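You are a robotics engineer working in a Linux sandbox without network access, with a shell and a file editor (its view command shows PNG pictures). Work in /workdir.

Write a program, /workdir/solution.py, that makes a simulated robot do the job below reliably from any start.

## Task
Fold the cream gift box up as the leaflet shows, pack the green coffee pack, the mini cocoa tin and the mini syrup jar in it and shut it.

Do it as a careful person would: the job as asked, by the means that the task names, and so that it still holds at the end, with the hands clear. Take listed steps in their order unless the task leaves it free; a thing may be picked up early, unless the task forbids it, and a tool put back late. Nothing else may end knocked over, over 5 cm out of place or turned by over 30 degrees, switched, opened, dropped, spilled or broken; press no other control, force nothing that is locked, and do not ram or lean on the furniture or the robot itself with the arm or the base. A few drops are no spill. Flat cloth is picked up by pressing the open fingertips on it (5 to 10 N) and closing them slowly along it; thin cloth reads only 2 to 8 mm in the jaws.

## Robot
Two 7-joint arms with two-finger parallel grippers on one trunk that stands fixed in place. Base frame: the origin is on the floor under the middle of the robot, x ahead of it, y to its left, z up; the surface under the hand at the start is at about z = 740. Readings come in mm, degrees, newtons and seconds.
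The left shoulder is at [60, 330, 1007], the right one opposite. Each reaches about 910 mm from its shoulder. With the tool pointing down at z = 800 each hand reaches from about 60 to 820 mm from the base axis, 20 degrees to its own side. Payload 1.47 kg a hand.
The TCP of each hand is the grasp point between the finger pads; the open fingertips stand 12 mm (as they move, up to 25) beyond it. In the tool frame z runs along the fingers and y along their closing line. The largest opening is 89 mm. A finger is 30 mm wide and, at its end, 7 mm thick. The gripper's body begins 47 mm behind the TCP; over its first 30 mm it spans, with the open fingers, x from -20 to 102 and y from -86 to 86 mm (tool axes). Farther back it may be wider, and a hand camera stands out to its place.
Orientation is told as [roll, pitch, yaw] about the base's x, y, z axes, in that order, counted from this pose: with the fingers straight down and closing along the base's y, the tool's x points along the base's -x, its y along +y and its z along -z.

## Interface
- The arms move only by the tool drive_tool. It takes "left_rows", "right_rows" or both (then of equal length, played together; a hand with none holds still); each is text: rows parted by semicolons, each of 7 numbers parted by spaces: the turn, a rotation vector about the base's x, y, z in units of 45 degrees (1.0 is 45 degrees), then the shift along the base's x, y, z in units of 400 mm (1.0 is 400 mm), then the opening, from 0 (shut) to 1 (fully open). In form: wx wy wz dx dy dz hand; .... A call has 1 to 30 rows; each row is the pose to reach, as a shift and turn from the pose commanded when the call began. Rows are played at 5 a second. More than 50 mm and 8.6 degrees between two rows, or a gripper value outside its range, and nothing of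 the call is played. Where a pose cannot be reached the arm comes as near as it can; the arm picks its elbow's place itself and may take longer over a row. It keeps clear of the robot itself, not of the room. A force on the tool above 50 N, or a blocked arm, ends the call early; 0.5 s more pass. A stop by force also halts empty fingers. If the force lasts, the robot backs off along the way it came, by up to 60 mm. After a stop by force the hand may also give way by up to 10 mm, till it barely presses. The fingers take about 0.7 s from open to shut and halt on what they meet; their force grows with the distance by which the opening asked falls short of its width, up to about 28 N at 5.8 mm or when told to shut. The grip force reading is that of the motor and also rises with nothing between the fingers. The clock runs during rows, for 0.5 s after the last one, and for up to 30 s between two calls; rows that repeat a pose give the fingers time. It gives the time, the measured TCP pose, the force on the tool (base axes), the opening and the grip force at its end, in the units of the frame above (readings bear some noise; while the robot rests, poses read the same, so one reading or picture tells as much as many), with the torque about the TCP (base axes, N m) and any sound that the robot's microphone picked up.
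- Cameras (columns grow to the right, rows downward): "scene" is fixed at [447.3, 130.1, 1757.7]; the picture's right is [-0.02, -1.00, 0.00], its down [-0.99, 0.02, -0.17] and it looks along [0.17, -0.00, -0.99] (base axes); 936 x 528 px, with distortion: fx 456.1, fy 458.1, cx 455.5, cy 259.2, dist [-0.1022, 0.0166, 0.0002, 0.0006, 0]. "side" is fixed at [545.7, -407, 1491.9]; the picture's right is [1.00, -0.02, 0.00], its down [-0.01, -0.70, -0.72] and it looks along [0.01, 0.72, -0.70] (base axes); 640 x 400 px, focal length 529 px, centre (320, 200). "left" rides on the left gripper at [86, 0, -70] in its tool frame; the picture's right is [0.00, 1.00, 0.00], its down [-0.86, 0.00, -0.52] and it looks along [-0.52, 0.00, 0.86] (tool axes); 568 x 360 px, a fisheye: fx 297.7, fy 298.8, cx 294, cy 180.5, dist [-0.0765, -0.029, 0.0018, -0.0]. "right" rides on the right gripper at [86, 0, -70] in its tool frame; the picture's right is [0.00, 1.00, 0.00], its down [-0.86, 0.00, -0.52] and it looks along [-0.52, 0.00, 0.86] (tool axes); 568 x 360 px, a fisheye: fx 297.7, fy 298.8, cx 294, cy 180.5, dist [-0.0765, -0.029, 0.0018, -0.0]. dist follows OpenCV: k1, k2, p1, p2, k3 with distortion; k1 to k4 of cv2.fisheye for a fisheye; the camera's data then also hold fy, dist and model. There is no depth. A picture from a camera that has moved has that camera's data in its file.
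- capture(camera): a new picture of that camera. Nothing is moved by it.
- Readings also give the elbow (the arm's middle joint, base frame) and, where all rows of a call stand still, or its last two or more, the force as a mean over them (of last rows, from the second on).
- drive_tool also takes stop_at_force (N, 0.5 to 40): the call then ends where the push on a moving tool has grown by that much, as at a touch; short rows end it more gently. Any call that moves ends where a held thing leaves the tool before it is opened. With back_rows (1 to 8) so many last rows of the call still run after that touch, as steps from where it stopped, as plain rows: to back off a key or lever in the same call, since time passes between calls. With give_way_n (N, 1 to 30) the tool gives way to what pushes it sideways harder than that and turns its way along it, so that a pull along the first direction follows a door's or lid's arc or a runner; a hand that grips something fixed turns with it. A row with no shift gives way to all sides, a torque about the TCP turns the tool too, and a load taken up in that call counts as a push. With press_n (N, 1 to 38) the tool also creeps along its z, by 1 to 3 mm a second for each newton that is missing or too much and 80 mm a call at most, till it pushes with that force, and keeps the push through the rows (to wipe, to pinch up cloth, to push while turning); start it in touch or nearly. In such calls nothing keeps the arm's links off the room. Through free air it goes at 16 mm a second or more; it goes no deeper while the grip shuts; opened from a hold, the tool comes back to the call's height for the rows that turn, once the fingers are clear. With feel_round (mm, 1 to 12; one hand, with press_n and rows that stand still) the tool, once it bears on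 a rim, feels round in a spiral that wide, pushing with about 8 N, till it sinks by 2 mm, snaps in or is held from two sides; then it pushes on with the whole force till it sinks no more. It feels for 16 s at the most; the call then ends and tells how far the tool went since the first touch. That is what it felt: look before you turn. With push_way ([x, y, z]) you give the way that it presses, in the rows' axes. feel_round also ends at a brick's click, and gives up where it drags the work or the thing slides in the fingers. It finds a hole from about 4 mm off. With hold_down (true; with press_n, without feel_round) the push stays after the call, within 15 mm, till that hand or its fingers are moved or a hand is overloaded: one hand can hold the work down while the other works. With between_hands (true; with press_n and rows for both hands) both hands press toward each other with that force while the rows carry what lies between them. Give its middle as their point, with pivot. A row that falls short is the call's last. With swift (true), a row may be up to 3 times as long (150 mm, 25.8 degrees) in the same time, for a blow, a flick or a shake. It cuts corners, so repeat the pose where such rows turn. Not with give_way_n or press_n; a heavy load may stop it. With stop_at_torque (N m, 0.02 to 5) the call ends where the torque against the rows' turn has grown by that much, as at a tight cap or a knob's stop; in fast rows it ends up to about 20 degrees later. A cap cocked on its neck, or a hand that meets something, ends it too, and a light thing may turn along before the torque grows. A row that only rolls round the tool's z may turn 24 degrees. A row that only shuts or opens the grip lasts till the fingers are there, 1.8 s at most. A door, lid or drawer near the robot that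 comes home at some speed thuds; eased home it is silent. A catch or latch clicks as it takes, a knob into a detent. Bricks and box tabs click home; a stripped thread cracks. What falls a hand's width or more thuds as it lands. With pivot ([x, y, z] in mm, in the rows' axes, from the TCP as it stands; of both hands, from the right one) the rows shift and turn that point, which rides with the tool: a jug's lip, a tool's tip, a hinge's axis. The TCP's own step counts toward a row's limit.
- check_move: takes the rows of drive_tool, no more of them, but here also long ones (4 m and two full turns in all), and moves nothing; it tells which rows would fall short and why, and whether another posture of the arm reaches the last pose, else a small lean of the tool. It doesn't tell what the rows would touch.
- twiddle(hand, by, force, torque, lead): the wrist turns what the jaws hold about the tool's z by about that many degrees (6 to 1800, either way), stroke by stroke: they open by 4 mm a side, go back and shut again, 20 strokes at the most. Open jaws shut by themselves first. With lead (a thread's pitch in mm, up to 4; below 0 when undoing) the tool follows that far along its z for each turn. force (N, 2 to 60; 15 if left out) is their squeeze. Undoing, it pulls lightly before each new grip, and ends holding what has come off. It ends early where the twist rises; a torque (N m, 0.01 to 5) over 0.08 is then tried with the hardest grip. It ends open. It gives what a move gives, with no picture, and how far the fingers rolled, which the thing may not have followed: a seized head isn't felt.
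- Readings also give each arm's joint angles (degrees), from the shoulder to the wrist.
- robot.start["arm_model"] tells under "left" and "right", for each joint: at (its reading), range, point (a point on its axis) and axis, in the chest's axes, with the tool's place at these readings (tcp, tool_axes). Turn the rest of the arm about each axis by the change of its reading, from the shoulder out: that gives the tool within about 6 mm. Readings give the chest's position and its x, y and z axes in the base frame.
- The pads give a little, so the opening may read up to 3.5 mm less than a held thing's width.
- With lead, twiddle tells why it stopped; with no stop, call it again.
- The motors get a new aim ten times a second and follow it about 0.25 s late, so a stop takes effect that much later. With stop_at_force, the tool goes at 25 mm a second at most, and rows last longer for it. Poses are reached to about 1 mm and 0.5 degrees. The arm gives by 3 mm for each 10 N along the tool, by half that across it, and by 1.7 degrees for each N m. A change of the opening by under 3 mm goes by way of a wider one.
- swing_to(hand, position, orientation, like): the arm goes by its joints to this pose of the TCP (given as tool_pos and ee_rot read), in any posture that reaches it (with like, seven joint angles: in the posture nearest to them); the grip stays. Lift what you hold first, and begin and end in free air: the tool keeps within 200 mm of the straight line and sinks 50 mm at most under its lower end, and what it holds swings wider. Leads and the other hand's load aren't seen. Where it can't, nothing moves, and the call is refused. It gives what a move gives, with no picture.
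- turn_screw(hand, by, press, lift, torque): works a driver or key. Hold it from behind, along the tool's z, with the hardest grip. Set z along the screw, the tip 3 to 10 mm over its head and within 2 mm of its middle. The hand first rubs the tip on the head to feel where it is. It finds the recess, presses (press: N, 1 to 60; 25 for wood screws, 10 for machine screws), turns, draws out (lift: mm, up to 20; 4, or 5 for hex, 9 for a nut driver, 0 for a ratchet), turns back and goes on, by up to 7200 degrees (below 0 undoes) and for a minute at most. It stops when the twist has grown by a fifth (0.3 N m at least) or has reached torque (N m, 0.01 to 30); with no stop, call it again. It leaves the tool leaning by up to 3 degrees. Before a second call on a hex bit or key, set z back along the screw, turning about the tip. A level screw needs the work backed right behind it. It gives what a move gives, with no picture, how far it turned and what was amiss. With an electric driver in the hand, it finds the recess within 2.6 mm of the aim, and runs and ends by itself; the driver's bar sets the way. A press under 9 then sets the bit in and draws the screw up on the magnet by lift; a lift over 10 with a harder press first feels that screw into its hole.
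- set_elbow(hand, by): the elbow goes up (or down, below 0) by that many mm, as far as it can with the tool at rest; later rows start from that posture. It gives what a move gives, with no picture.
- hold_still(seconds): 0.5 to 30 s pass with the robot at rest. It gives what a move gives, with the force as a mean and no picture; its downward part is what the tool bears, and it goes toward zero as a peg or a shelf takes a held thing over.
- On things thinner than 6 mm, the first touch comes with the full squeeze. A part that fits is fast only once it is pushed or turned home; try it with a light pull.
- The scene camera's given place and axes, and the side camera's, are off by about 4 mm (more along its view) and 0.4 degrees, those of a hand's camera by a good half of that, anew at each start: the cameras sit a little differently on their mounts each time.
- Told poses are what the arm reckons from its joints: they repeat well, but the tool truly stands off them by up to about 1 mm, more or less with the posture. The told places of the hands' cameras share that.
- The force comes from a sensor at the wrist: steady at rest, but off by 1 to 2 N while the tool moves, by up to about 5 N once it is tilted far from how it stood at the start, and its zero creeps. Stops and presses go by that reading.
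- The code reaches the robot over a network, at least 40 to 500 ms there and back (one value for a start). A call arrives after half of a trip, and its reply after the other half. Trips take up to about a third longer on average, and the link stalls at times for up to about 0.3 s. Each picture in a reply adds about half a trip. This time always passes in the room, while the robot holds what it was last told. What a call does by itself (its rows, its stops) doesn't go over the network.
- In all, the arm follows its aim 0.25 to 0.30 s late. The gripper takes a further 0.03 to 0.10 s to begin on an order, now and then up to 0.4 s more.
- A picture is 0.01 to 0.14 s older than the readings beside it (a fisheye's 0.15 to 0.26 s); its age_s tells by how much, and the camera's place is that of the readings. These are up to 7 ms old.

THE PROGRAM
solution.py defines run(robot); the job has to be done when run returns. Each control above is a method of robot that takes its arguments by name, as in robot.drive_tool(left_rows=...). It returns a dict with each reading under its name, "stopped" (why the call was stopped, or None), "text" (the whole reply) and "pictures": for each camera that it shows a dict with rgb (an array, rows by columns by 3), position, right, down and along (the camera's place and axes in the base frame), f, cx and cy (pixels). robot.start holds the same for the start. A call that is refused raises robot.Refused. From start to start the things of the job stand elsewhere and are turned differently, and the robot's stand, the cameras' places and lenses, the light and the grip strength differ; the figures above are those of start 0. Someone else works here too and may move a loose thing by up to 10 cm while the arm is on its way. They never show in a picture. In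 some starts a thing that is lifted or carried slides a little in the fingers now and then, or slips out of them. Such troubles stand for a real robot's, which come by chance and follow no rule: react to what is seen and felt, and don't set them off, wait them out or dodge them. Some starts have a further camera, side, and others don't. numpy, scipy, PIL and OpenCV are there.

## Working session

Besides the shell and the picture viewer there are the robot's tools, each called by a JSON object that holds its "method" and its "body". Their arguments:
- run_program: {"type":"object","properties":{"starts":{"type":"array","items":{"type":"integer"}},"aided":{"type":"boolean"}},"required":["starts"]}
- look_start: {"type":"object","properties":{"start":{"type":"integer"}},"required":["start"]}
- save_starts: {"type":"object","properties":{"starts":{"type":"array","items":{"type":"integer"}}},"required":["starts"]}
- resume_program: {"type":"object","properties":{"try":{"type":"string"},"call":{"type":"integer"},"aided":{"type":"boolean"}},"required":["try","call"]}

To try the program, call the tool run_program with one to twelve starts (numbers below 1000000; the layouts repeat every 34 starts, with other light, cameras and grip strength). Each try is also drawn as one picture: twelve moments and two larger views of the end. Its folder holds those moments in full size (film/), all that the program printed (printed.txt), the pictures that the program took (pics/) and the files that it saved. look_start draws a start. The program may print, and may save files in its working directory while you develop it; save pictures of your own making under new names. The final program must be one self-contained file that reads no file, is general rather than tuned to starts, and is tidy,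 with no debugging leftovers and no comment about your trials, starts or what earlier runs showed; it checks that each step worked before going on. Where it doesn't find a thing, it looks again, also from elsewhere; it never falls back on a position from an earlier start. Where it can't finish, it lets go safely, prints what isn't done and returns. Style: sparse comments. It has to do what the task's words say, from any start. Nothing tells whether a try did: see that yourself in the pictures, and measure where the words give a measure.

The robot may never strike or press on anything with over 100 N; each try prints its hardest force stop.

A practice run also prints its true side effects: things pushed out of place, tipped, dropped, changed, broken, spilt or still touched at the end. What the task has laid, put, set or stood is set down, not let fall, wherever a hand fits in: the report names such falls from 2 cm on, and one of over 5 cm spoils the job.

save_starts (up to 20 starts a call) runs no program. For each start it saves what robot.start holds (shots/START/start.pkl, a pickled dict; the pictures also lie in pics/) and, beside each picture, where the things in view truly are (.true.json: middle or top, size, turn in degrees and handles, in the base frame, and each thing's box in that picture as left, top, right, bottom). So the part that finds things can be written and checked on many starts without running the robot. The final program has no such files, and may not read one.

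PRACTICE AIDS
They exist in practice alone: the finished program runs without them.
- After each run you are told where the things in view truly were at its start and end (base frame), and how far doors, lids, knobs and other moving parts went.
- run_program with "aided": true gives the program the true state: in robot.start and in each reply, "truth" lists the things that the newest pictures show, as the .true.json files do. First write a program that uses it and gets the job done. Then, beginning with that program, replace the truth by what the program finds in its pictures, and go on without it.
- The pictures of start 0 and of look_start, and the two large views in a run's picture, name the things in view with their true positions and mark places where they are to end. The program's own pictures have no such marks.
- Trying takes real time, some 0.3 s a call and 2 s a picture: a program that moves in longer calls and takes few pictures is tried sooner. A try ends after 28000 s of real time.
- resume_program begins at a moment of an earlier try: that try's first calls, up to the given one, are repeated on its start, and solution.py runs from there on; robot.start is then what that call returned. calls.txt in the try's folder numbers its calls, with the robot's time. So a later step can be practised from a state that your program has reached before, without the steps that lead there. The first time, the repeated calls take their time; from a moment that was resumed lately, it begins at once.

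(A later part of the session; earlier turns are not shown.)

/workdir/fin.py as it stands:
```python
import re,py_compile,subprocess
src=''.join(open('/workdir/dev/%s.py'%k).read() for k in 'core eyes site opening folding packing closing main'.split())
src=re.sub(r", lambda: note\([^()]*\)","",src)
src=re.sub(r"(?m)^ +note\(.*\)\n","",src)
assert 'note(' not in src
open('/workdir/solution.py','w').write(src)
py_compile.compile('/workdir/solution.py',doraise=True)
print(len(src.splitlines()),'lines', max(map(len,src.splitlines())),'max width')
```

```bash
cd /workdir; cat dev/opening.py dev/packing.py
```

```text
def lowest(R, gap):
    """How far the lowest fingertip corner lies below the tip's middle."""
    return -min((R @ [x, y, 0])[2] for x in (-15, 15) for y in (-gap / 2 - 6, gap / 2 + 6))


def leaning(side, camera, lean, toward=0.):
    """The hand leaning out to one side of the box, and toward its front."""
    return rot(Y, -toward) @ rot(X, -side * lean) @ tool(-Z, camera)


def pin_path(box, x, y, R):
    pin = box.at([x, y, CARD + 4 + lowest(R, 0)], R, 0)
    return [backed(pin, 60), pin]


class Lift:
    """Gets the fingers' narrow sides under the edge of the front wall, which lies flat, and raises it.

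    One finger drags the edge up by friction; the other stays low and then takes it over."""
    GAP = 26

    def __init__(self, box, y, camera, lean):
        self.edge, self.camera, self.lean, self.level = box.sub([-HALF_DEPTH - HEIGHT, y, 0]), camera, lean, 0.

    def pose(self, finger, x, z=0., lean=0., yaw=0., roll=0.):
        R = rot(Y, -lean) @ rot(Z, yaw) @ rot(X, roll) @ tool(-Z, self.camera * X)
        y = finger * (self.GAP / 2 + 3)
        corner = tip(self.GAP, 15 * self.camera, -y * self.camera)
        floor = lowest(R, self.GAP) + (R @ (corner - tip(self.GAP)))[2]
        return self.edge.at([x, y, self.level + max(z, floor)], R, self.GAP, corner)

    def low(self, x, z=0.):
        return self.pose(1, x, z, yaw=-4, roll=-.7)

    def swap(self, x):
        return [self.pose(1, x + .5 * k / 3, yaw=-4, roll=7.5 * k / 3) for k in (1, 2, 3)] + [
            self.pose(1, x + .5, roll=7.5), self.pose(-1, x + .5, yaw=6, roll=7.5)]

    def arc(self, x):
        path = []
        for a in (7, 10, 14, 19, 25, 32, 40, 50, 60, 70, 80):
            lean = np.interp(a, [4, 25, 60, 90], [0, self.lean, self.lean, 10])
            under, fade = np.interp(a, [10, 30, 60], [3, 5, 12]), max(0, 1 - a / 40)
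            path.append(self.pose(-1, x * (.4 + .6 * fade) + HEIGHT * (1 - cos(a)) + under * sin(lean),
                                  HEIGHT * sin(a) - under * cos(lean), lean, 6 * fade, 7.5 * fade))
        over = [self.pose(-1, HEIGHT + 2 - 38 * cos(a), 38 * sin(a), 10) for a in (95, 110, 123, 110, 90, 70, 50)]
        return path + over + [self.pose(-1, 5, 42, 12), self.pose(-1, 0, 75, 5)]

    def path(self):
        return [self.low(20, 45), self.low(-7)] + self.arc(5)[1::2]

    def sound(self, rig, h):
        """Takes the table's level from the top of the card, since the edge may overhang the table."""
        rig.go(h, self.low(20, 45), self.low(20, CARD + 3), step=25)
        start = rig.cmd[h][0][2]
        touch = rig.feel(h, -Z, 1.5, 7, .8)
        if touch is None:
            raise Trouble('the front wall was not felt')
        self.level = 3 - start + rig.cmd[h][0][2] + touch / 3 + .4
        note(rig, 'level %.1f' % self.level, h)

    def run(self, rig, h, push):
        rig.go(h, self.low(20, 8), self.low(-7, 8), self.low(-7, 3), self.low(-7), step=12)
        rest = rig.force(h)
        for x in np.arange(-1, 20, 1.5):
            rig.go(h, self.low(x), step=2.5)
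            f = self.edge.R.T @ (rig.force(h) - rest)
            if -f[0] - .4 * max(f[2], 0) > push:
                note(rig, 'edge at %.1f' % x, h)
                rig.go(h, *self.swap(x), turn=3)
                rig.go(h, *self.arc(x + .5), step=9, turn=5)
                return True
        rig.go(h, self.low(x, 45))
        return False


def plan_lift(site):
    """Which hand lifts the front wall and how, and how the other pins the base meanwhile."""
    rig, box, best = site.rig, site.box, None
    hands = sorted(HANDS, key=lambda h: -SIDE[h] * (-box.R[1, 0] - .3))
    for h, lean, camera in itertools.product(hands, (25, 14), (-1, 1)):
        away = box.R.T @ (SIDE[OTHER[h]] * Y - .4 * X)
        y = -36 if away[1] > 0 else 36
        lift = Lift(box, y, camera, lean)
        if site.clearance(lift.edge.out([[-20, -12, 0], [-20, 12, 0]])).min() < 22:
            lift = Lift(box, -y, camera, lean)
        plan = rig.choose(h, [lift.path()])
        if plan.least < (best[0] if best else 0):
            continue
        ways = sorted((-90, -60, -30, 0, 30, 60, 90), key=lambda a: -(rot(Z, a) @ X) @ away)
        pins = [pin_path(box, 10, 10 * sin(a), rot(Z, a) @ rot(Y, 35) @ tool(-Z, side)) for a in ways[:4] for side in (X, -Y, Y)]
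        pin = rig.choose(OTHER[h], pins, plan)
        least = min(plan.least, pin.least) - (lean < 25) * 8
        if not best or least > best[0]:
            best = least, h, lift, plan, pin.path
        if least > 18:
            break
    return best if best and best[0] > 4 else None


def draw_nearer(site):
    """Pushes a blank whose front wall faces away, and is out of reach, toward the robot by that wall's edge."""
    rig, box, outline = site.rig, site.box, site.outline()

    def free(shift):
        return site.clearance(box.out(outline + shift)).min() > 10 and box.out(shift + 55 * X)[0] > site.edges[0] + 60

    shifts = [shift for a in (0, -16, 16) for shift in itertools.takewhile(free, np.outer(range(30, 161, 10), rot(Z, a) @ X))]
    if not shifts:
        raise Trouble('neither hand can get at the front wall')
    shift = min(shifts, key=lambda shift: box.out(shift)[0] + abs(shift[1]))

    def path(camera, lean):
        R = rot(Y, lean) @ tool(-Z, camera * X)
        start = box.at([-HALF_DEPTH - HEIGHT - 29, -155 * shift[1] / shift[0], lowest(R, 46) + 4], R, 46)
        return [shifted(start, box.R @ by) for by in (46 * Z, 0 * Z, shift + 14 * X, shift + 130 * Z)]

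    options = [(h, rig.choose(h, [path(camera, lean) for lean in (10, 20) for camera in (1, -1)])) for h in HANDS]
    h, plan = max(options, key=lambda option: option[1].score)
    rig.go(h, rig.follow(h, plan).path[1], step=25)
    touch = rig.feel(h, -Z, 1.5, 9, .8)
    if touch is None:
        raise Trouble('the table was not felt')
    rig.move(h, Z * (touch / 3 + .3))
    rig.move(h, box.R @ (shift + 14 * X), step=10)
    rig.move(h, box.R @ [-10, 0, 60])
    site.place(box.sub(shift))
    rig.park(h)


def raise_front(site):
    rig = site.rig
    site.loose.add('front')
    site.shape({})
    for attempt in range(6):
        choice = plan_lift(site)
        if not choice:
            draw_nearer(site)
            site.locate(HANDS)
            continue
        _, h, lift, plan, pin = choice
        other = OTHER[h]
        rig.follow(h, plan)
        rig.enter(other, pin, beside=plan)
        done, box = False, site.box
        if site.locate() < 15:
            rig.go(other, pin[-1], step=25)
            rig.press(other, 39)
            if site.locate() < 15:
                lift.edge = site.box.sub(box.into(lift.edge.o))
                lift.sound(rig, h)
                done = lift.run(rig, h, 7) or lift.run(rig, h, 5)
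                note(rig, 'lifted', h)
            rig.go(other, pin[-1], shifted(pin[-1], 10 * Z), step=6)
            rig.go(other, pin[0])
        rig.park(other, h)
        site.locate(HANDS)
        if done:
            return site.confirm('front', 54, 30)
    raise Trouble('the front wall could not be raised')


SLOPES = 60, 75, 90


def home_of(site):
    """Where the box is folded: square to the robot, in easy reach of both hands and with room round it."""
    front, right, _ = site.edges
    spots = [Frame.flat(front + x, right + y, 0) for x in range(55, 280, 10) for y in (105, 120, 135)]
    reach = np.r_[site.outline(), [[u, 235, 0] for u in (-75, -20, 35, 95)], [[170, v, 0] for v in (-90, 0, 90, 150)]]
    return max(spots, key=lambda spot: 4 * min(site.clearance(spot.out(reach)).min(), 25)
               - .5 * abs(spot.o[1] - 60) - abs(spot.o[0] - 470))


def route(site, goal, turn):
    """Frames along which the blank slides clear of other things to a goal, and the least clearance on the way."""
    start, cell, turns = site.box, 14., max(1, round(abs(turn) / 5))
    front, right, _ = site.edges
    outline = site.outline()
    outlines = [outline @ rot(Z, goal.yaw - turn * k / turns).T for k in range(turns + 1)]
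    scale = np.array([cell, cell, 2.5 * abs(turn) / turns])

    @functools.cache
    def room(node):
        middle = goal.o + [cell * node[0], cell * node[1], 0]
        return min(site.clearance(middle + outlines[node[2]]).min(), middle[0] - front - 20, middle[1] - right - 20)

    first = (*np.round((start.o - goal.o)[:2] / cell).astype(int), turns)
    heap, came = [(0, 0, first, None)], {}
    while (0, 0, 0) not in came:
        _, cost, node, before = heapq.heappop(heap)
        if node in came:
            continue
        came[node] = before
        for step in itertools.product((-1, 0, 1), (-1, 0, 1), (0, -1)):
            to = tuple(a + b for a, b in zip(node, step))
            if to not in came and to[2] >= 0:
                total = cost + np.linalg.norm(scale * step) + .15 * np.clip(25 - room(to), 0, 40) ** 2
                heapq.heappush(heap, (total + 1.3 * np.linalg.norm(scale * to), total, to, node))
    nodes = [(0, 0, 0)]
    while came[nodes[-1]]:
        nodes.append(came[nodes[-1]])
    smooth = ndimage.uniform_filter1d(np.array(nodes[::-1], float), 3, axis=0)[2:-1:2]
    frames = [Frame.flat(*goal.o[:2] + cell * node[:2], goal.yaw - turn * node[2] / turns) for node in smooth]
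    return frames + [goal], min(map(room, nodes[:max(len(nodes) - 3, 1)]))


def front_grip(box, y, camera, gap=0., lean=0.):
    """Fingers astride the front wall where it stands upright."""
    R = leaning(camera, camera * Y, lean)
    return box.at([-HALF_DEPTH, y, CARD / 2 + 13 + lowest(R, 0)], R, gap)


def front_catch(box, y, camera, rest, slope):
    """Fingers at a slope close on the front wall. They follow its edge, which would jam on a pad."""
    R = rot(Y, slope - 90) @ tool(-Z, camera * Y)

    def astride(wall, play):
        across = 38 * np.tan(np.radians(slope - wall))
        gap = abs(across) + CARD + play
        u, v, w = [-HALF_DEPTH - HEIGHT * cos(wall), y, CARD / 2 + HEIGHT * sin(wall)] + rot(Y, slope - 90) @ [across / 2, 0, -38]
        return box.at([u, v, max(w, 6 + lowest(R, gap) - 4 * cos(slope))], R, gap)

    return [backed(astride(rest, 18), 65), astride(rest, 18), *[astride(wall, 6) for wall in np.linspace(rest, slope, 4)]]


def leaned(box, grip, angle):
    """The hand that holds the front wall, with that wall at an angle."""
    return turned(grip, box.out([-HALF_DEPTH, 0, CARD / 2]), box.R @ Y, angle - 90)


def tipped(box, grip, angle):
    """The hand that holds the front wall, with the base raised about its back edge."""
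    return shifted(grip, box.R @ [1 - cos(angle), 0, sin(angle)] * 2 * HALF_DEPTH)


def plan_carry(site, home):
    """A hand, its grip and the frames through which it takes the blank: all the way home if it can."""
    rig, box = site.rig, site.box
    turn = wrap(home.yaw - box.yaw)
    routes = [route(site, home, t) for t in [turn] + [turn - 360 * np.sign(turn)] * int(abs(turn) > 140)]
    routes.sort(key=lambda found: -min(found[1], 15))
    options = []
    for part in (1, .6, .3):
        for (frames, room), (h, y, camera) in itertools.product(routes, (
                ('right', -60, -1), ('right', 60, 1), ('left', 60, 1), ('left', -60, -1), ('right', -60, 1), ('left', 60, -1))):
            frames = frames[:max(1, round(part * len(frames)))]
            path = [front_grip(frame, y, camera) for frame in [box] + frames]
            last = (h, y, camera) == ('right', -60, -1) and frames[-1] is home
            if last:
                grip = path[-1]
                path += [*[tipped(home, grip, a) for a in (45, 90, 45)], grip, leaned(home, grip, 45), grip]
            elif len(routes[0][0]) < 3:
                continue
            plan = rig.choose(h, [front_catch(box, y, camera, site.angles['front'], slope) + path for slope in SLOPES], enough=15)
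            options.append((min(plan.least, 15) + min(room, 10) + 10 * part + 3 * last, h, y, camera, frames, plan, last))
            if plan.least > 15 and room > 5:
                return options[-1][1:]
    return max(options, key=lambda option: option[0])[1:]


def bring_home(site):
    """Takes the box by its front wall to where it is folded. The right hand ends holding that wall upright."""
    rig = site.rig
    for attempt in range(8):
        site.locate(HANDS)
        site.confirm('front', 54, 30)
        site.spot_items(site.look('scene'))
        h, y, camera, frames, plan, last = plan_carry(site, home_of(site))
        rig.follow(h, plan)
        if site.locate() > 8:
            continue
        catch = front_catch(site.box, y, camera, site.angles['front'], SLOPES[plan.number])
        rig.go(h, catch[1], step=25, touch=15)
        rig.go(h, *catch[2:], step=8, turn=5)
        rig.take(h, 'front wall', 1.2, 5)
        rig.go(h, *[front_grip(frame, y, camera) for frame in [site.box] + frames], step=15, turn=5)
        rig.bear(h, 2)
        site.place(frames[-1])
        site.shape({'front': 90})
        if last:
            site.look_from(site.box.out([60, 150, 0]), [X, rot(Z, 45) @ X, Y, -Y], 200)
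            if site.locate() < 20:
                return
        rig.held.pop(h)
        rig.go(h, *front_catch(site.box, y, camera, 54, 90)[::-1], step=8)
        rig.park(h)
    raise Trouble('the box could not be brought to a place for folding')


def grasp(frame, item, lean, width):
    """The left hand astride an item that stands at a frame, leaning to that frame's -x. One that fell may lie on its side."""
    height = 18 if item.dropped else item.size[2] - 14
    return frame.at([0, 0, height], leaning(1, -X, 0, lean), min(width + 20, SPAN))


def slot_of(site, item):
    return site.box.sub([*item.slot, 0])


def carry_path(site, pick, put):
    """Low, and round the open lid."""
    up, over = shifted(pick, CARRY * Z), shifted(put, CARRY * Z)
    u, v, _ = site.box.into(up[0])
    if u < 25 and v < 200:
        return [up, up, over]
    gate = site.box.out([np.clip(400 - site.box.o[0], -25, 25), 250, 0])
    gate[2] = up[0][2]
    first, second = (np.linalg.norm(gate - pose[0]) for pose in (up, over))
    return [up, (gate, *between(up, over, first / (first + second))[1:]), over]


def grasps(site, item, turns, leans):
    """The ways to take an item (heading, lean, width) that keep fingers and camera off its neighbours, roomiest first."""
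    found = []
    for turn, lean in itertools.product(turns, leans):
        heading = wrap(turn + (site.box.yaw if item.round else item.frame.yaw))
        width = item.size[0] if turn % 180 else item.size[1]
        points = [(x, y * (width / 2 + 20), 0) for x in (-22, 0, 15) for y in (-1, 1)]
        points += [(x, y, 0) for x in (-100, -130) for y in (-22, 22)] * (lean > 20)
        frame = Frame.flat(*item.frame.o[:2], heading)
        knuckles = frame.out([(-50 * sin(lean), y * (width / 2 + 55), 0) for y in (-1, 1)])
        descent = [shifted(grasp(frame, item, lean, width), up * Z) for up in np.linspace(0, HOVER, 11)]
        room = min(site.clearance(frame.out(points), item).min(), site.rig.wall - knuckles[:, 1].max(), site.hand_room(descent) - 4)
        if room > 0:
            found.append((min(room, 12) - .3 * lean - .03 * abs(wrap(heading - site.box.yaw - 30)), heading, lean, width))
    return [way[1:] for way in sorted(found, reverse=True)]


def free_spot(site, item):
    """A clear place beside the box, within easy reach."""
    spots = [site.box.out([x, y, 0]) for x in range(-40, 161, 20) for y in range(220, 341, 20)]
    return max((spot for spot in spots if spot[0] > site.edges[0] + 50),
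               key=lambda spot: min(site.clearance(spot, item), 95) - .1 * np.linalg.norm(spot - site.box.out([0, 260, 0])))


def plan_pick(site, item):
    """A grasp and a plan that take an item to its slot, or else to a spot where it is easier to take."""
    options = []
    for direct in (True, False):
        turns = range(0, 360, 30) if item.round else range(0, 360, 180 if direct else 90)
        ways, paths = grasps(site, item, turns, (16, 26) if direct else (5, 16, 28, 40))[:8], []
        spots = [None if direct else Frame.flat(*free_spot(site, item)[:2], 0 if width == item.size[1] else 80) for _, _, width in ways]
        for (heading, lean, width), spot in zip(ways, spots):
            pick = grasp(Frame.flat(*item.frame.o[:2], heading), item, lean, width)
            put = grasp(spot or slot_of(site, item), item, lean, width)
            carry = carry_path(site, pick, put) if direct else [shifted(pose, CARRY * Z) for pose in (pick, put)]
            paths.append([shifted(pick, HOVER * Z), pick, *carry, put])
        if paths:
            plan = site.rig.choose('left', paths, enough=12)
            options.append((min(plan.least, 12) + 4 * direct, plan, ways[plan.number], spots[plan.number]))
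            if plan.least > 8:
                break
    return max((option for option in options if option[1].least >= 2), key=lambda option: option[0], default=[0])[1:]


def way_out(site, item):
    """The shift that takes an item on the table into the open, or one in the box toward its slot."""
    start = item.frame.o
    if site.from_box(start) < 0:
        return (slot_of(site, item) if item.round else site.box).o - start
    goal = free_spot(site, item)

    def worth(shift):
        points = start + np.outer([.5, 1], shift)
        room = np.min([site.clearance(points, item), site.from_box(points), points[:, 0] - site.edges[0]])
        return min(room, 70) - .3 * np.linalg.norm(points[1] - goal)

    return max((70 * rot(Z, angle) @ X for angle in range(0, 360, 15)), key=worth)


def drag(site, item):
    """Drags an item that there is no room to grasp, with the shut fingertips on its top."""
    rig, start, shift = site.rig, item.frame.o, way_out(site, item)
    paths = []
    for lean, heading, camera in [(8, 0, -X), *itertools.product((25, 40, 55), (10, 35, 70, -35, -70), (X, -Y))]:
        R = rot(Z, site.box.yaw + heading) @ leaning(1, camera, 0, lean)
        top = WORLD.at(start - .06 * shift + item.size[2] * Z, R, 0, tip(0, -15 * camera[0] * (lean > 20)))
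        paths.append([shifted(top, by) for by in (65 * Z, 0, shift, shift + 80 * Z)])
    rooms = [min(site.hand_room(path), 2) for path in paths]
    rig.enter('left', *[path for path, room in zip(paths, rooms) if room > max(rooms) - 2], enough=12)
    if rig.feel('left', -Z, 3, 70, 1.5):
        note(rig, 'on top at %.0f' % (rig.point('left', tip(0))[2] - TABLE), 'left')
        rig.move('left', shift, step=6)
        note(rig, 'dragged', 'left')
        item.frame = Frame(start + shift, item.frame.R)
    rig.move('left', 80 * Z)
    rig.park('left')
    site.locate()


def deliver(site, item, pick, spot, lean, width):
    """Carries an item to a spot on the table, or else to its slot, lowers it until it bears and lets go."""
    rig = site.rig
    if spot:
        rig.go('left', shifted(pick, CARRY * Z, 0), step=25)
        item.frame = spot.sub([0, 0, 0], rot(Z, 90 * (width != item.size[1])))
    else:
        path = carry_path(site, pick, grasp(slot_of(site, item), item, lean, width))
        rig.go('left', *[shifted(pose, 0, 0) for pose in path[:2]], step=25)
        site.locate()
        item.frame = slot_of(site, item)
    put = grasp(spot or item.frame.sub(CARD * Z), item, lean, width)
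    rig.go('left', shifted(put, CARRY * Z, 0), step=25)
    rig.go('left', shifted(put, 22 * Z, 0), step=12, touch=8)
    if rig.feel('left', -Z, 2.5, 32, 2) is None:
        raise Trouble('the %s met no floor' % item.name)
    note(rig, 'down at %.1f' % (rig.cmd['left'][0] - put[0])[2], 'left')
    rig.release('left', rig.gap('left') + 7.5, 90)


def pack(site, item):
    rig = site.rig
    set_straight(site)
    for attempt in range(8):
        site.find(item)
        slot = slot_of(site, item)
        if np.linalg.norm(item.frame.o - slot.o) < 7 and (item.round or abs(sin(item.frame.yaw - slot.yaw)) < .15):
            break
        choice = not (item.round and site.from_box(item.frame.o) < 0) and plan_pick(site, item)
        if not choice:
            drag(site, item)
            continue
        plan, (heading, lean, width), spot = choice
        rig.follow('left', plan)
        before = item.frame
        if site.from_box(before.o) > 0 and not site.spot(item, site.look('left')):
            rig.park('left')
            continue
        turn = 0 if item.round else wrap(2 * (item.frame.yaw - before.yaw)) / 2
        pick = grasp(Frame.flat(*item.frame.o[:2], heading + turn), item, lean, width)
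        room = rig.rehearse('left', rig.joints('left'), [rig.cmd['left'], pick, *plan.path[2:]])[0]
        if np.linalg.norm(item.frame.o - before.o) > 12 or abs(turn) > 12 or room < min(plan.least - 1, 4):
            continue
        rig.go('left', shifted(pick, 50 * Z), step=25)
        rig.go('left', pick, step=12, touch=8)
        rig.take('left', item.name, (min(item.size) if item.dropped else width) - 5, width + 4)
        try:
            deliver(site, item, pick, spot, lean, width)
        except Trouble:
            item.dropped = True
            raise
        if not spot:
            break
    else:
        raise Trouble('the %s could not be put in its place' % item.name)
    item.packed = True
```

```bash
cd /workdir; python3 fin.py; cp solution.py tmp/final_v2.py; python3 -m pyflakes solution.py 2>/dev/null | head; grep -n "#" solution.py
```

```text
1783 lines 136 max width
143:        self.low[3] += 15  # The elbow is never quite straight.
263:                # Card that gives way in the jaws reads like a lost load.
350:        # Near a joint's limit the arm swings its elbow of its own accord.
370:            # Near a singular shoulder or wrist there is no telling which way the arm turns.
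486:# The blank, in the frame of its base: x toward the lid, y to the left. Hinges lie at half the card's thickness.
822:        # A faint outline will do where a picture from elsewhere has shown the item in the same place.
```

{"method": "run_program", "body": {"starts": [212,213,214,215,216,217,218,219,220,221,222,223]}}

```text
start 212: the program ran to its end; ended at 696 s after 428 calls; force stops 0; side effects: none; picture: runs/085_start212/film.png
truly, at the start (base frame, mm): cream gift box middle [552.0, 104.0, 741.0], turned -81.0 degrees; green coffee pack middle [606.0, 448.0, 756.0], turned 88.0 degrees; cream gift box inside top [556.0, 105.0, 743.0], turned -81.0 degrees; mini cocoa tin middle [523.0, 353.0, 758.0], turned -46.0 degrees; mini syrup jar middle [669.0, 302.0, 760.0], turned 159.0 degrees; cream gift box right front ear middle [494.0, -18.0, 741.0], turned to -0.0 degrees (shut 90.0, open 0.0); cream gift box front wall middle [476.0, 93.0, 741.0], turned to 0.0 degrees (shut 90.0, open 0.0); cream gift box right outer wall middle [570.0, -14.0, 741.0], turned to -0.0 degrees (shut 90.0, open 0.0); cream gift box left inner wall middle [526.0, 278.0, 741.0], turned to 0.0 degrees (shut 90.0, open 0.0); cream gift box right wall top middle [574.0, -42.0, 741.0], turned to -0.0 degrees (shut 90.0, open 0.0); cream gift box right inner wall middle [578.0, -70.0, 741.0], turned to 0.0 degrees (shut 90.0, open 0.0); cream gift box left wall top middle [530.0, 250.0, 741.0], turned to -0.0 degrees (shut 90.0, open 0.0); cream gift box right back ear middle [643.0, 4.0, 741.0], turned to 0.0 degrees (shut 90.0, open 0.0); cream gift box left front ear middle [461.0, 204.0, 741.0], turned to -0.0 degrees (shut 90.0, open 0.0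); cream gift box left outer wall middle [534.0, 222.0, 741.0], turned to -0.0 degrees (shut 90.0, open 0.0); cream gift box back wall middle [628.0, 115.0, 741.0], turned to -0.0 degrees (shut 90.0, open 0.0)
truly, at the end (base frame, mm): cream gift box middle [462.0, 17.0, 741.0], turned -91.0 degrees; green coffee pack middle [466.0, -30.0, 759.0], turned 88.0 degrees; cream gift box inside top [466.0, 17.0, 743.0], turned -91.0 degrees; mini cocoa tin middle [486.0, 25.0, 761.0], turned -79.0 degrees; mini syrup jar middle [450.0, 62.0, 763.0], turned 128.0 degrees; cream gift box left wall top middle [463.0, 108.0, 792.0], turned to 91.2 degrees (shut 90.0, open 0.0); cream gift box left front ear middle [431.0, 108.0, 768.0], turned to 89.4 degrees (shut 90.0, open 0.0); cream gift box left outer wall middle [463.0, 111.0, 767.0], turned to 89.4 degrees (shut 90.0, open 0.0); cream gift box left lid wing middle [462.0, 99.0, 774.0], turned to 89.5 degrees (shut 90.0, open 0.0); cream gift box left inner wall middle [463.0, 104.0, 768.0], turned to 88.0 degrees (shut 90.0, open 0.0); cream gift box left back ear middle [491.0, 107.0, 765.0], turned to 89.4 degrees (shut 90.0, open 0.0); cream gift box lid middle [462.0, 17.0, 792.0], turned to 88.9 degrees (shut 90.0, open 0.0); cream gift box tuck flap middle [413.0, 18.0, 770.0], turned to 90.0 degrees (shut 90.0, open 0.0); cream gift box front wall middle [408.0, 18.0, 767.0], turned to 84.1 degrees (shut 90.0, open 0.0); cream gift box right wall top middle [461.0, -73.0, 792.0], turned to 92.7 degrees (shut 90.0, open 0.0); cream gift box right front ear middle [429.0, -73.0, 768.0], turned to 89.4 degrees (shut 90.0, open 0.0)
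truly, parts that move: cream gift box right front ear turns from 90 (shut) to 0 (open) degrees: -0 at the start, -0 to 149.6 on the way, 89.4 at the end; cream gift box front wall turns from 90 (shut) to 0 (open) degrees: 0 at the start, 0 to 91.9 on the way, 84.1 at the end; cream gift box right outer wall turns from 90 (shut) to 0 (open) degrees: -0 at the start, -0 to 90.5 on the way, 89.4 at the end; cream gift box left inner wall turns from 90 (shut) to 0 (open) degrees: 0 at the start, 0 to 100.8 on the way, 88 at the end; cream gift box right wall top turns from 90 (shut) to 0 (open) degrees: -0 at the start, -0 to 94.8 on the way, 92.7 at the end; cream gift box right inner wall turns from 90 (shut) to 0 (open) degrees: 0 at the start, 0 to 106.1 on the way, 86.5 at the end; cream gift box left wall top turns from 90 (shut) to 0 (open) degrees: -0 at the start, -0 to 96.8 on the way, 91.2 at the end; cream gift box right back ear turns from 90 (shut) to 0 (open) degrees: 0 at the start, -0.8 to 150.7 on the way, 89.4 at the end
Trouble in the step "pack the coffee pack": the coffee pack is not in the fingers: they read 0.0 mm
The box is folded, packed and shut.

start 213: the program ran to its end; ended at 794 s after 422 calls; force stops 0; side effects: none; picture: runs/085_start213/film.png
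truly, at the start (base frame, mm): cream gift box middle [592.0, 122.0, 741.0], turned -61.0 degrees; green coffee pack middle [820.0, 325.0, 756.0], turned -173.0 degrees; cream gift box inside top [595.0, 124.0, 743.0], turned -61.0 degrees; mini cocoa tin middle [670.0, 469.0, 758.0], turned 106.0 degrees; mini syrup jar middle [556.0, 424.0, 760.0], turned 48.0 degrees; cream gift box right front ear middle [580.0, -13.0, 741.0], turned to -0.0 degrees (shut 90.0, open 0.0); cream gift box front wall middle [525.0, 85.0, 741.0], turned to 0.0 degrees (shut 90.0, open 0.0); cream gift box right outer wall middle [649.0, 18.0, 741.0], turned to -0.0 degrees (shut 90.0, open 0.0); cream gift box right wall top middle [663.0, -8.0, 741.0], turned to -0.0 degrees (shut 90.0, open 0.0); cream gift box right inner wall middle [677.0, -32.0, 741.0], turned to 0.0 degrees (shut 90.0, open 0.0); cream gift box left front ear middle [471.0, 183.0, 741.0], turned to -0.0 degrees (shut 90.0, open 0.0); cream gift box right back ear middle [712.0, 60.0, 741.0], turned to 0.0 degrees (shut 90.0, open 0.0); cream gift box left outer wall middle [534.0, 226.0, 741.0], turned to -0.0 degrees (shut 90.0, open 0.0); cream gift box left inner wall middle [507.0, 276.0, 741.0], turned to -0.0 degrees (shut 90.0, open 0.0); cream gift box back wall middle [659.0, 159.0, 741.0], turned to -0.0 degrees (shut 90.0, open 0.0); cream gift box left wall top middle [520.0, 251.0, 741.0], turned to -0.0 degrees (shut 90.0, open 0.0)
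truly, at the end (base frame, mm): cream gift box middle [524.0, 20.0, 741.0], turned -90.0 degrees; green coffee pack middle [527.0, -31.0, 759.0], turned 90.0 degrees; cream gift box inside top [528.0, 20.0, 743.0], turned -90.0 degrees; mini cocoa tin middle [546.0, 27.0, 761.0], turned 45.0 degrees; mini syrup jar middle [509.0, 64.0, 763.0], turned 17.0 degrees; cream gift box left wall top middle [523.0, 110.0, 792.0], turned to 91.3 degrees (shut 90.0, open 0.0); cream gift box left front ear middle [492.0, 110.0, 768.0], turned to 89.4 degrees (shut 90.0, open 0.0); cream gift box left outer wall middle [523.0, 114.0, 767.0], turned to 89.4 degrees (shut 90.0, open 0.0); cream gift box left lid wing middle [523.0, 102.0, 774.0], turned to 90.5 degrees (shut 90.0, open 0.0); cream gift box left inner wall middle [523.0, 107.0, 768.0], turned to 87.9 degrees (shut 90.0, open 0.0); cream gift box left back ear middle [552.0, 110.0, 765.0], turned to 89.4 degrees (shut 90.0, open 0.0); cream gift box front wall middle [470.0, 20.0, 767.0], turned to 84.1 degrees (shut 90.0, open 0.0); cream gift box tuck flap middle [475.0, 20.0, 769.0], turned to 89.7 degrees (shut 90.0, open 0.0); cream gift box lid middle [524.0, 20.0, 792.0], turned to 89.2 degrees (shut 90.0, open 0.0); cream gift box right wall top middle [525.0, -70.0, 792.0], turned to 92.5 degrees (shut 90.0, open 0.0); cream gift box right front ear middle [493.0, -70.0, 768.0], turned to 89.4 degrees (shut 90.0, open 0.0)
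truly, parts that move: cream gift box right front ear turns from 90 (shut) to 0 (open) degrees: -0 at the start, -0 to 150 on the way, 89.4 at the end; cream gift box front wall turns from 90 (shut) to 0 (open) degrees: 0 at the start, 0 to 91.6 on the way, 84.1 at the end; cream gift box right outer wall turns from 90 (shut) to 0 (open) degrees: -0 at the start, -0 to 90.5 on the way, 89.4 at the end; cream gift box right wall top turns from 90 (shut) to 0 (open) degrees: -0 at the start, -0 to 95.6 on the way, 92.5 at the end; cream gift box right inner wall turns from 90 (shut) to 0 (open) degrees: 0 at the start, 0 to 103.9 on the way, 86.7 at the end; cream gift box left front ear turns from 90 (shut) to 0 (open) degrees: -0 at the start, -0 to 152.7 on the way, 89.4 at the end; cream gift box right back ear turns from 90 (shut) to 0 (open) degrees: 0 at the start, -0.6 to 150.9 on the way, 89.4 at the end; cream gift box left outer wall turns from 90 (shut) to 0 (open) degrees: -0 at the start, -0 to 90.5 on the way, 89.4 at the end
The box is folded, packed and shut.

start 214: the program ran to its end; ended at 655 s after 411 calls; force stops 0; side effects: none; picture: runs/085_start214/film.png
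truly, at the start (base frame, mm): cream gift box middle [538.0, 111.0, 741.0], turned -101.0 degrees; green coffee pack middle [530.0, 480.0, 756.0], turned -97.0 degrees; cream gift box inside top [541.0, 110.0, 743.0], turned -101.0 degrees; mini cocoa tin middle [764.0, 465.0, 758.0], turned -54.0 degrees; mini syrup jar middle [472.0, 405.0, 760.0], turned 15.0 degrees; cream gift box right front ear middle [441.0, 16.0, 741.0], turned to -0.0 degrees (shut 90.0, open 0.0); cream gift box front wall middle [462.0, 126.0, 741.0], turned to 0.0 degrees (shut 90.0, open 0.0); cream gift box right outer wall middle [514.0, -6.0, 741.0], turned to -0.0 degrees (shut 90.0, open 0.0); cream gift box right wall top middle [508.0, -34.0, 741.0], turned to -0.0 degrees (shut 90.0, open 0.0); cream gift box right inner wall middle [503.0, -61.0, 741.0], turned to 0.0 degrees (shut 90.0, open 0.0); cream gift box right back ear middle [589.0, -14.0, 741.0], turned to 0.0 degrees (shut 90.0, open 0.0); cream gift box back wall middle [613.0, 96.0, 741.0], turned to -0.0 degrees (shut 90.0, open 0.0); cream gift box left front ear middle [486.0, 236.0, 741.0], turned to -0.0 degrees (shut 90.0, open 0.0); cream gift box left outer wall middle [561.0, 228.0, 741.0], turned to -0.0 degrees (shut 90.0, open 0.0); cream gift box right lid wing middle [668.0, -18.0, 741.0], turned to 0.0 degrees (shut 90.0, open 0.0); cream gift box left wall top middle [567.0, 256.0, 741.0], turned to -0.0 degrees (shut 90.0, open 0.0)
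truly, at the end (base frame, mm): cream gift box middle [463.0, 15.0, 741.0], turned -89.0 degrees; green coffee pack middle [469.0, -33.0, 759.0], turned 91.0 degrees; cream gift box inside top [467.0, 15.0, 743.0], turned -89.0 degrees; mini cocoa tin middle [485.0, 25.0, 761.0], turned -112.0 degrees; mini syrup jar middle [447.0, 58.0, 763.0], turned -14.0 degrees; cream gift box left wall top middle [461.0, 106.0, 793.0], turned to 89.4 degrees (shut 90.0, open 0.0); cream gift box left front ear middle [429.0, 105.0, 768.0], turned to 89.4 degrees (shut 90.0, open 0.0); cream gift box left outer wall middle [461.0, 109.0, 767.0], turned to 89.4 degrees (shut 90.0, open 0.0); cream gift box left lid wing middle [460.0, 98.0, 773.0], turned to 88.9 degrees (shut 90.0, open 0.0); cream gift box left inner wall middle [461.0, 102.0, 768.0], turned to 89.7 degrees (shut 90.0, open 0.0); cream gift box left back ear middle [489.0, 106.0, 765.0], turned to 89.4 degrees (shut 90.0, open 0.0); cream gift box lid middle [463.0, 15.0, 791.0], turned to 89.7 degrees (shut 90.0, open 0.0); cream gift box tuck flap middle [413.0, 14.0, 768.0], turned to 89.4 degrees (shut 90.0, open 0.0); cream gift box front wall middle [408.0, 14.0, 767.0], turned to 83.7 degrees (shut 90.0, open 0.0); cream gift box right wall top middle [465.0, -75.0, 792.0], turned to 90.7 degrees (shut 90.0, open 0.0); cream gift box right front ear middle [433.0, -75.0, 768.0], turned to 89.4 degrees (shut 90.0, open 0.0)
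truly, parts that move: cream gift box right front ear turns from 90 (shut) to 0 (open) degrees: -0 at the start, -0 to 156 on the way, 89.4 at the end; cream gift box front wall turns from 90 (shut) to 0 (open) degrees: 0 at the start, 0 to 91.2 on the way, 83.7 at the end; cream gift box right outer wall turns from 90 (shut) to 0 (open) degrees: -0 at the start, -0 to 90.5 on the way, 89.4 at the end; cream gift box right wall top turns from 90 (shut) to 0 (open) degrees: -0 at the start, -0 to 93.4 on the way, 90.7 at the end; cream gift box right inner wall turns from 90 (shut) to 0 (open) degrees: 0 at the start, 0 to 106 on the way, 88.5 at the end; cream gift box right back ear turns from 90 (shut) to 0 (open) degrees: 0 at the start, -0.8 to 148.8 on the way, 89.4 at the end; cream gift box back wall turns from 90 (shut) to 0 (open) degrees: -0 at the start, -0 to 139.8 on the way, 91.5 at the end; cream gift box left front ear turns from 90 (shut) to 0 (open) degrees: -0 at the start, -0 to 153.8 on the way, 89.4 at the end
The box is folded, packed and shut.

start 215: the program ran to its end; ended at 694 s after 412 calls; force stops 0; side effects: none; picture: runs/085_start215/film.png
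truly, at the start (base frame, mm): cream gift box middle [490.0, 14.0, 741.0], turned 142.0 degrees; green coffee pack middle [601.0, 379.0, 756.0], turned 5.0 degrees; cream gift box inside top [487.0, 11.0, 743.0], turned 142.0 degrees; mini cocoa tin middle [376.0, 337.0, 758.0], turned -2.0 degrees; mini syrup jar middle [477.0, 388.0, 760.0], turned 118.0 degrees; cream gift box front wall middle [537.0, 75.0, 741.0], turned to 0.0 degrees (shut 90.0, open 0.0); cream gift box back wall middle [442.0, -47.0, 741.0], turned to -0.0 degrees (shut 90.0, open 0.0); cream gift box left outer wall middle [583.0, -59.0, 741.0], turned to -0.0 degrees (shut 90.0, open 0.0); cream gift box right outer wall middle [396.0, 87.0, 741.0], turned to -0.0 degrees (shut 90.0, open 0.0); cream gift box left front ear middle [624.0, 5.0, 741.0], turned to -0.0 degrees (shut 90.0, open 0.0); cream gift box left back ear middle [531.0, -114.0, 741.0], turned to 0.0 degrees (shut 90.0, open 0.0); cream gift box right front ear middle [448.0, 143.0, 741.0], turned to -0.0 degrees (shut 90.0, open 0.0); cream gift box right back ear middle [355.0, 24.0, 741.0], turned to 0.0 degrees (shut 90.0, open 0.0); cream gift box left wall top middle [606.0, -77.0, 741.0], turned to -0.0 degrees (shut 90.0, open 0.0); cream gift box right wall top middle [373.0, 105.0, 741.0], turned to 0.0 degrees (shut 90.0, open 0.0); cream gift box lid middle [396.0, -106.0, 741.0], turned to -0.0 degrees (shut 90.0, open 0.0)
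truly, at the end (base frame, mm): cream gift box middle [446.0, -37.0, 741.0], turned -89.0 degrees; green coffee pack middle [450.0, -85.0, 759.0], turned -90.0 degrees; cream gift box inside top [450.0, -37.0, 743.0], turned -89.0 degrees; mini cocoa tin middle [468.0, -29.0, 761.0], turned -32.0 degrees; mini syrup jar middle [432.0, 6.0, 763.0], turned 58.0 degrees; cream gift box left wall top middle [444.0, 54.0, 792.0], turned to 91.2 degrees (shut 90.0, open 0.0); cream gift box left front ear middle [413.0, 53.0, 768.0], turned to 89.4 degrees (shut 90.0, open 0.0); cream gift box right wall top middle [448.0, -127.0, 792.0], turned to 92.5 degrees (shut 90.0, open 0.0); cream gift box left outer wall middle [444.0, 57.0, 767.0], turned to 89.4 degrees (shut 90.0, open 0.0); cream gift box right front ear middle [416.0, -127.0, 768.0], turned to 89.4 degrees (shut 90.0, open 0.0); cream gift box left lid wing middle [444.0, 45.0, 773.0], turned to 89.8 degrees (shut 90.0, open 0.0); cream gift box left inner wall middle [444.0, 50.0, 768.0], turned to 88.0 degrees (shut 90.0, open 0.0); cream gift box right outer wall middle [448.0, -130.0, 767.0], turned to 89.4 degrees (shut 90.0, open 0.0); cream gift box right lid wing middle [447.0, -119.0, 773.0], turned to 89.7 degrees (shut 90.0, open 0.0); cream gift box left back ear middle [473.0, 54.0, 765.0], turned to 89.4 degrees (shut 90.0, open 0.0); cream gift box right inner wall middle [448.0, -123.0, 768.0], turned to 86.7 degrees (shut 90.0, open 0.0)
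truly, parts that move: cream gift box front wall turns from 90 (shut) to 0 (open) degrees: 0 at the start, 0 to 91.8 on the way, 84.1 at the end; cream gift box back wall turns from 90 (shut) to 0 (open) degrees: -0 at the start, -0 to 139.7 on the way, 91.5 at the end; cream gift box left outer wall turns from 90 (shut) to 0 (open) degrees: -0 at the start, -0 to 90.5 on the way, 89.4 at the end; cream gift box right outer wall turns from 90 (shut) to 0 (open) degrees: -0 at the start, -0 to 90.5 on the way, 89.4 at the end; cream gift box left front ear turns from 90 (shut) to 0 (open) degrees: -0 at the start, -0 to 153.4 on the way, 89.4 at the end; cream gift box left back ear turns from 90 (shut) to 0 (open) degrees: 0 at the start, -5.1 to 152 on the way, 89.4 at the end; cream gift box right front ear turns from 90 (shut) to 0 (open) degrees: -0 at the start, -0 to 152.5 on the way, 89.4 at the end; cream gift box right back ear turns from 90 (shut) to 0 (open) degrees: 0 at the start, -0.7 to 149.7 on the way, 89.4 at the end
The box is folded, packed and shut.

start 216: the program ran to its end; ended at 717 s after 440 calls; force stops 0; side effects: none; picture: runs/085_start216/film.png
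truly, at the start (base frame, mm): cream gift box middle [653.0, 137.0, 741.0], turned 75.0 degrees; green coffee pack middle [706.0, 441.0, 756.0], turned -105.0 degrees; cream gift box inside top [649.0, 138.0, 743.0], turned 75.0 degrees; mini cocoa tin middle [465.0, 423.0, 758.0], turned -19.0 degrees; mini syrup jar middle [430.0, 334.0, 760.0], turned -180.0 degrees; cream gift box left lid wing middle [479.0, 81.0, 741.0], turned to 0.0 degrees (shut 90.0, open 0.0); cream gift box left back ear middle [551.0, 49.0, 741.0], turned to 0.0 degrees (shut 90.0, open 0.0); cream gift box left inner wall middle [607.0, -32.0, 741.0], turned to 0.0 degrees (shut 90.0, open 0.0); cream gift box left wall top middle [614.0, -5.0, 741.0], turned to -0.0 degrees (shut 90.0, open 0.0); cream gift box left outer wall middle [622.0, 23.0, 741.0], turned to -0.0 degrees (shut 90.0, open 0.0); cream gift box lid middle [506.0, 178.0, 741.0], turned to -0.0 degrees (shut 90.0, open 0.0); cream gift box right lid wing middle [532.0, 275.0, 741.0], turned to 0.0 degrees (shut 90.0, open 0.0); cream gift box back wall middle [579.0, 158.0, 741.0], turned to -0.0 degrees (shut 90.0, open 0.0); cream gift box tuck flap middle [437.0, 197.0, 741.0], turned to -0.0 degrees (shut 90.0, open 0.0); cream gift box left front ear middle [697.0, 9.0, 741.0], turned to -0.0 degrees (shut 90.0, open 0.0); cream gift box right back ear middle [610.0, 266.0, 741.0], turned to 0.0 degrees (shut 90.0, open 0.0)
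truly, at the end (base frame, mm): cream gift box middle [469.0, 15.0, 741.0], turned -90.0 degrees; green coffee pack middle [473.0, -36.0, 759.0], turned -90.0 degrees; cream gift box inside top [473.0, 15.0, 743.0], turned -90.0 degrees; mini cocoa tin middle [493.0, 22.0, 761.0], turned -105.0 degrees; mini syrup jar middle [455.0, 59.0, 763.0], turned 149.0 degrees; cream gift box left wall top middle [470.0, 105.0, 792.0], turned to 90.8 degrees (shut 90.0, open 0.0); cream gift box left front ear middle [438.0, 105.0, 768.0], turned to 89.4 degrees (shut 90.0, open 0.0); cream gift box left outer wall middle [470.0, 108.0, 767.0], turned to 89.4 degrees (shut 90.0, open 0.0); cream gift box left lid wing middle [469.0, 97.0, 774.0], turned to 88.9 degrees (shut 90.0, open 0.0); cream gift box left inner wall middle [470.0, 101.0, 768.0], turned to 88.4 degrees (shut 90.0, open 0.0); cream gift box left back ear middle [498.0, 105.0, 765.0], turned to 89.4 degrees (shut 90.0, open 0.0); cream gift box tuck flap middle [420.0, 14.0, 770.0], turned to 90.3 degrees (shut 90.0, open 0.0); cream gift box lid middle [470.0, 15.0, 792.0], turned to 88.6 degrees (shut 90.0, open 0.0); cream gift box front wall middle [415.0, 15.0, 767.0], turned to 84.1 degrees (shut 90.0, open 0.0); cream gift box right wall top middle [469.0, -76.0, 792.0], turned to 92.5 degrees (shut 90.0, open 0.0); cream gift box right front ear middle [437.0, -76.0, 768.0], turned to 89.4 degrees (shut 90.0, open 0.0)
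truly, parts that move: cream gift box left lid wing turns from 90 (shut) to 0 (open) degrees: 0 at the start, 0 to 172 on the way, 88.9 at the end; cream gift box left back ear turns from 90 (shut) to 0 (open) degrees: 0 at the start, -5.5 to 151.3 on the way, 89.4 at the end; cream gift box left inner wall turns from 90 (shut) to 0 (open) degrees: 0 at the start, 0 to 108.8 on the way, 88.4 at the end; cream gift box left wall top turns from 90 (shut) to 0 (open) degrees: -0 at the start, -0 to 95.4 on the way, 90.8 at the end; cream gift box left outer wall turns from 90 (shut) to 0 (open) degrees: -0 at the start, -0 to 90.5 on the way, 89.4 at the end; cream gift box lid turns from 90 (shut) to 0 (open) degrees: -0 at the start, -0 to 88.6 on the way, 88.6 at the end; cream gift box right lid wing turns from 90 (shut) to 0 (open) degrees: 0 at the start, -1.3 to 172 on the way, 89.3 at the end; cream gift box back wall turns from 90 (shut) to 0 (open) degrees: -0 at the start, -0 to 140 on the way, 91.5 at the end
Trouble in the step "pack the cocoa tin": the cocoa tin is not in the fingers: they read 0.0 mm
The box is folded, packed and shut.

start 217: the program ran to its end; ended at 693 s after 430 calls; force stops 0; side effects: none; picture: runs/085_start217/film.png
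truly, at the start (base frame, mm): cream gift box middle [594.0, 99.0, 741.0], turned 115.0 degrees; green coffee pack middle [654.0, 330.0, 756.0], turned -50.0 degrees; cream gift box inside top [590.0, 97.0, 743.0], turned 115.0 degrees; mini cocoa tin middle [713.0, 419.0, 758.0], turned -176.0 degrees; mini syrup jar middle [550.0, 344.0, 760.0], turned -11.0 degrees; cream gift box lid middle [456.0, 34.0, 741.0], turned to -0.0 degrees (shut 90.0, open 0.0); cream gift box left lid wing middle [497.0, -57.0, 741.0], turned to 0.0 degrees (shut 90.0, open 0.0); cream gift box tuck flap middle [390.0, 4.0, 741.0], turned to -0.0 degrees (shut 90.0, open 0.0); cream gift box back wall middle [524.0, 66.0, 741.0], turned to -0.0 degrees (shut 90.0, open 0.0); cream gift box left back ear middle [573.0, -35.0, 741.0], turned to 0.0 degrees (shut 90.0, open 0.0); cream gift box right lid wing middle [412.0, 125.0, 741.0], turned to 0.0 degrees (shut 90.0, open 0.0); cream gift box right back ear middle [478.0, 169.0, 741.0], turned to 0.0 degrees (shut 90.0, open 0.0); cream gift box left outer wall middle [644.0, -9.0, 741.0], turned to -0.0 degrees (shut 90.0, open 0.0); cream gift box left wall top middle [656.0, -35.0, 741.0], turned to -0.0 degrees (shut 90.0, open 0.0); cream gift box left inner wall middle [668.0, -60.0, 741.0], turned to -0.0 degrees (shut 90.0, open 0.0); cream gift box right inner wall middle [519.0, 258.0, 741.0], turned to 0.0 degrees (shut 90.0, open 0.0)
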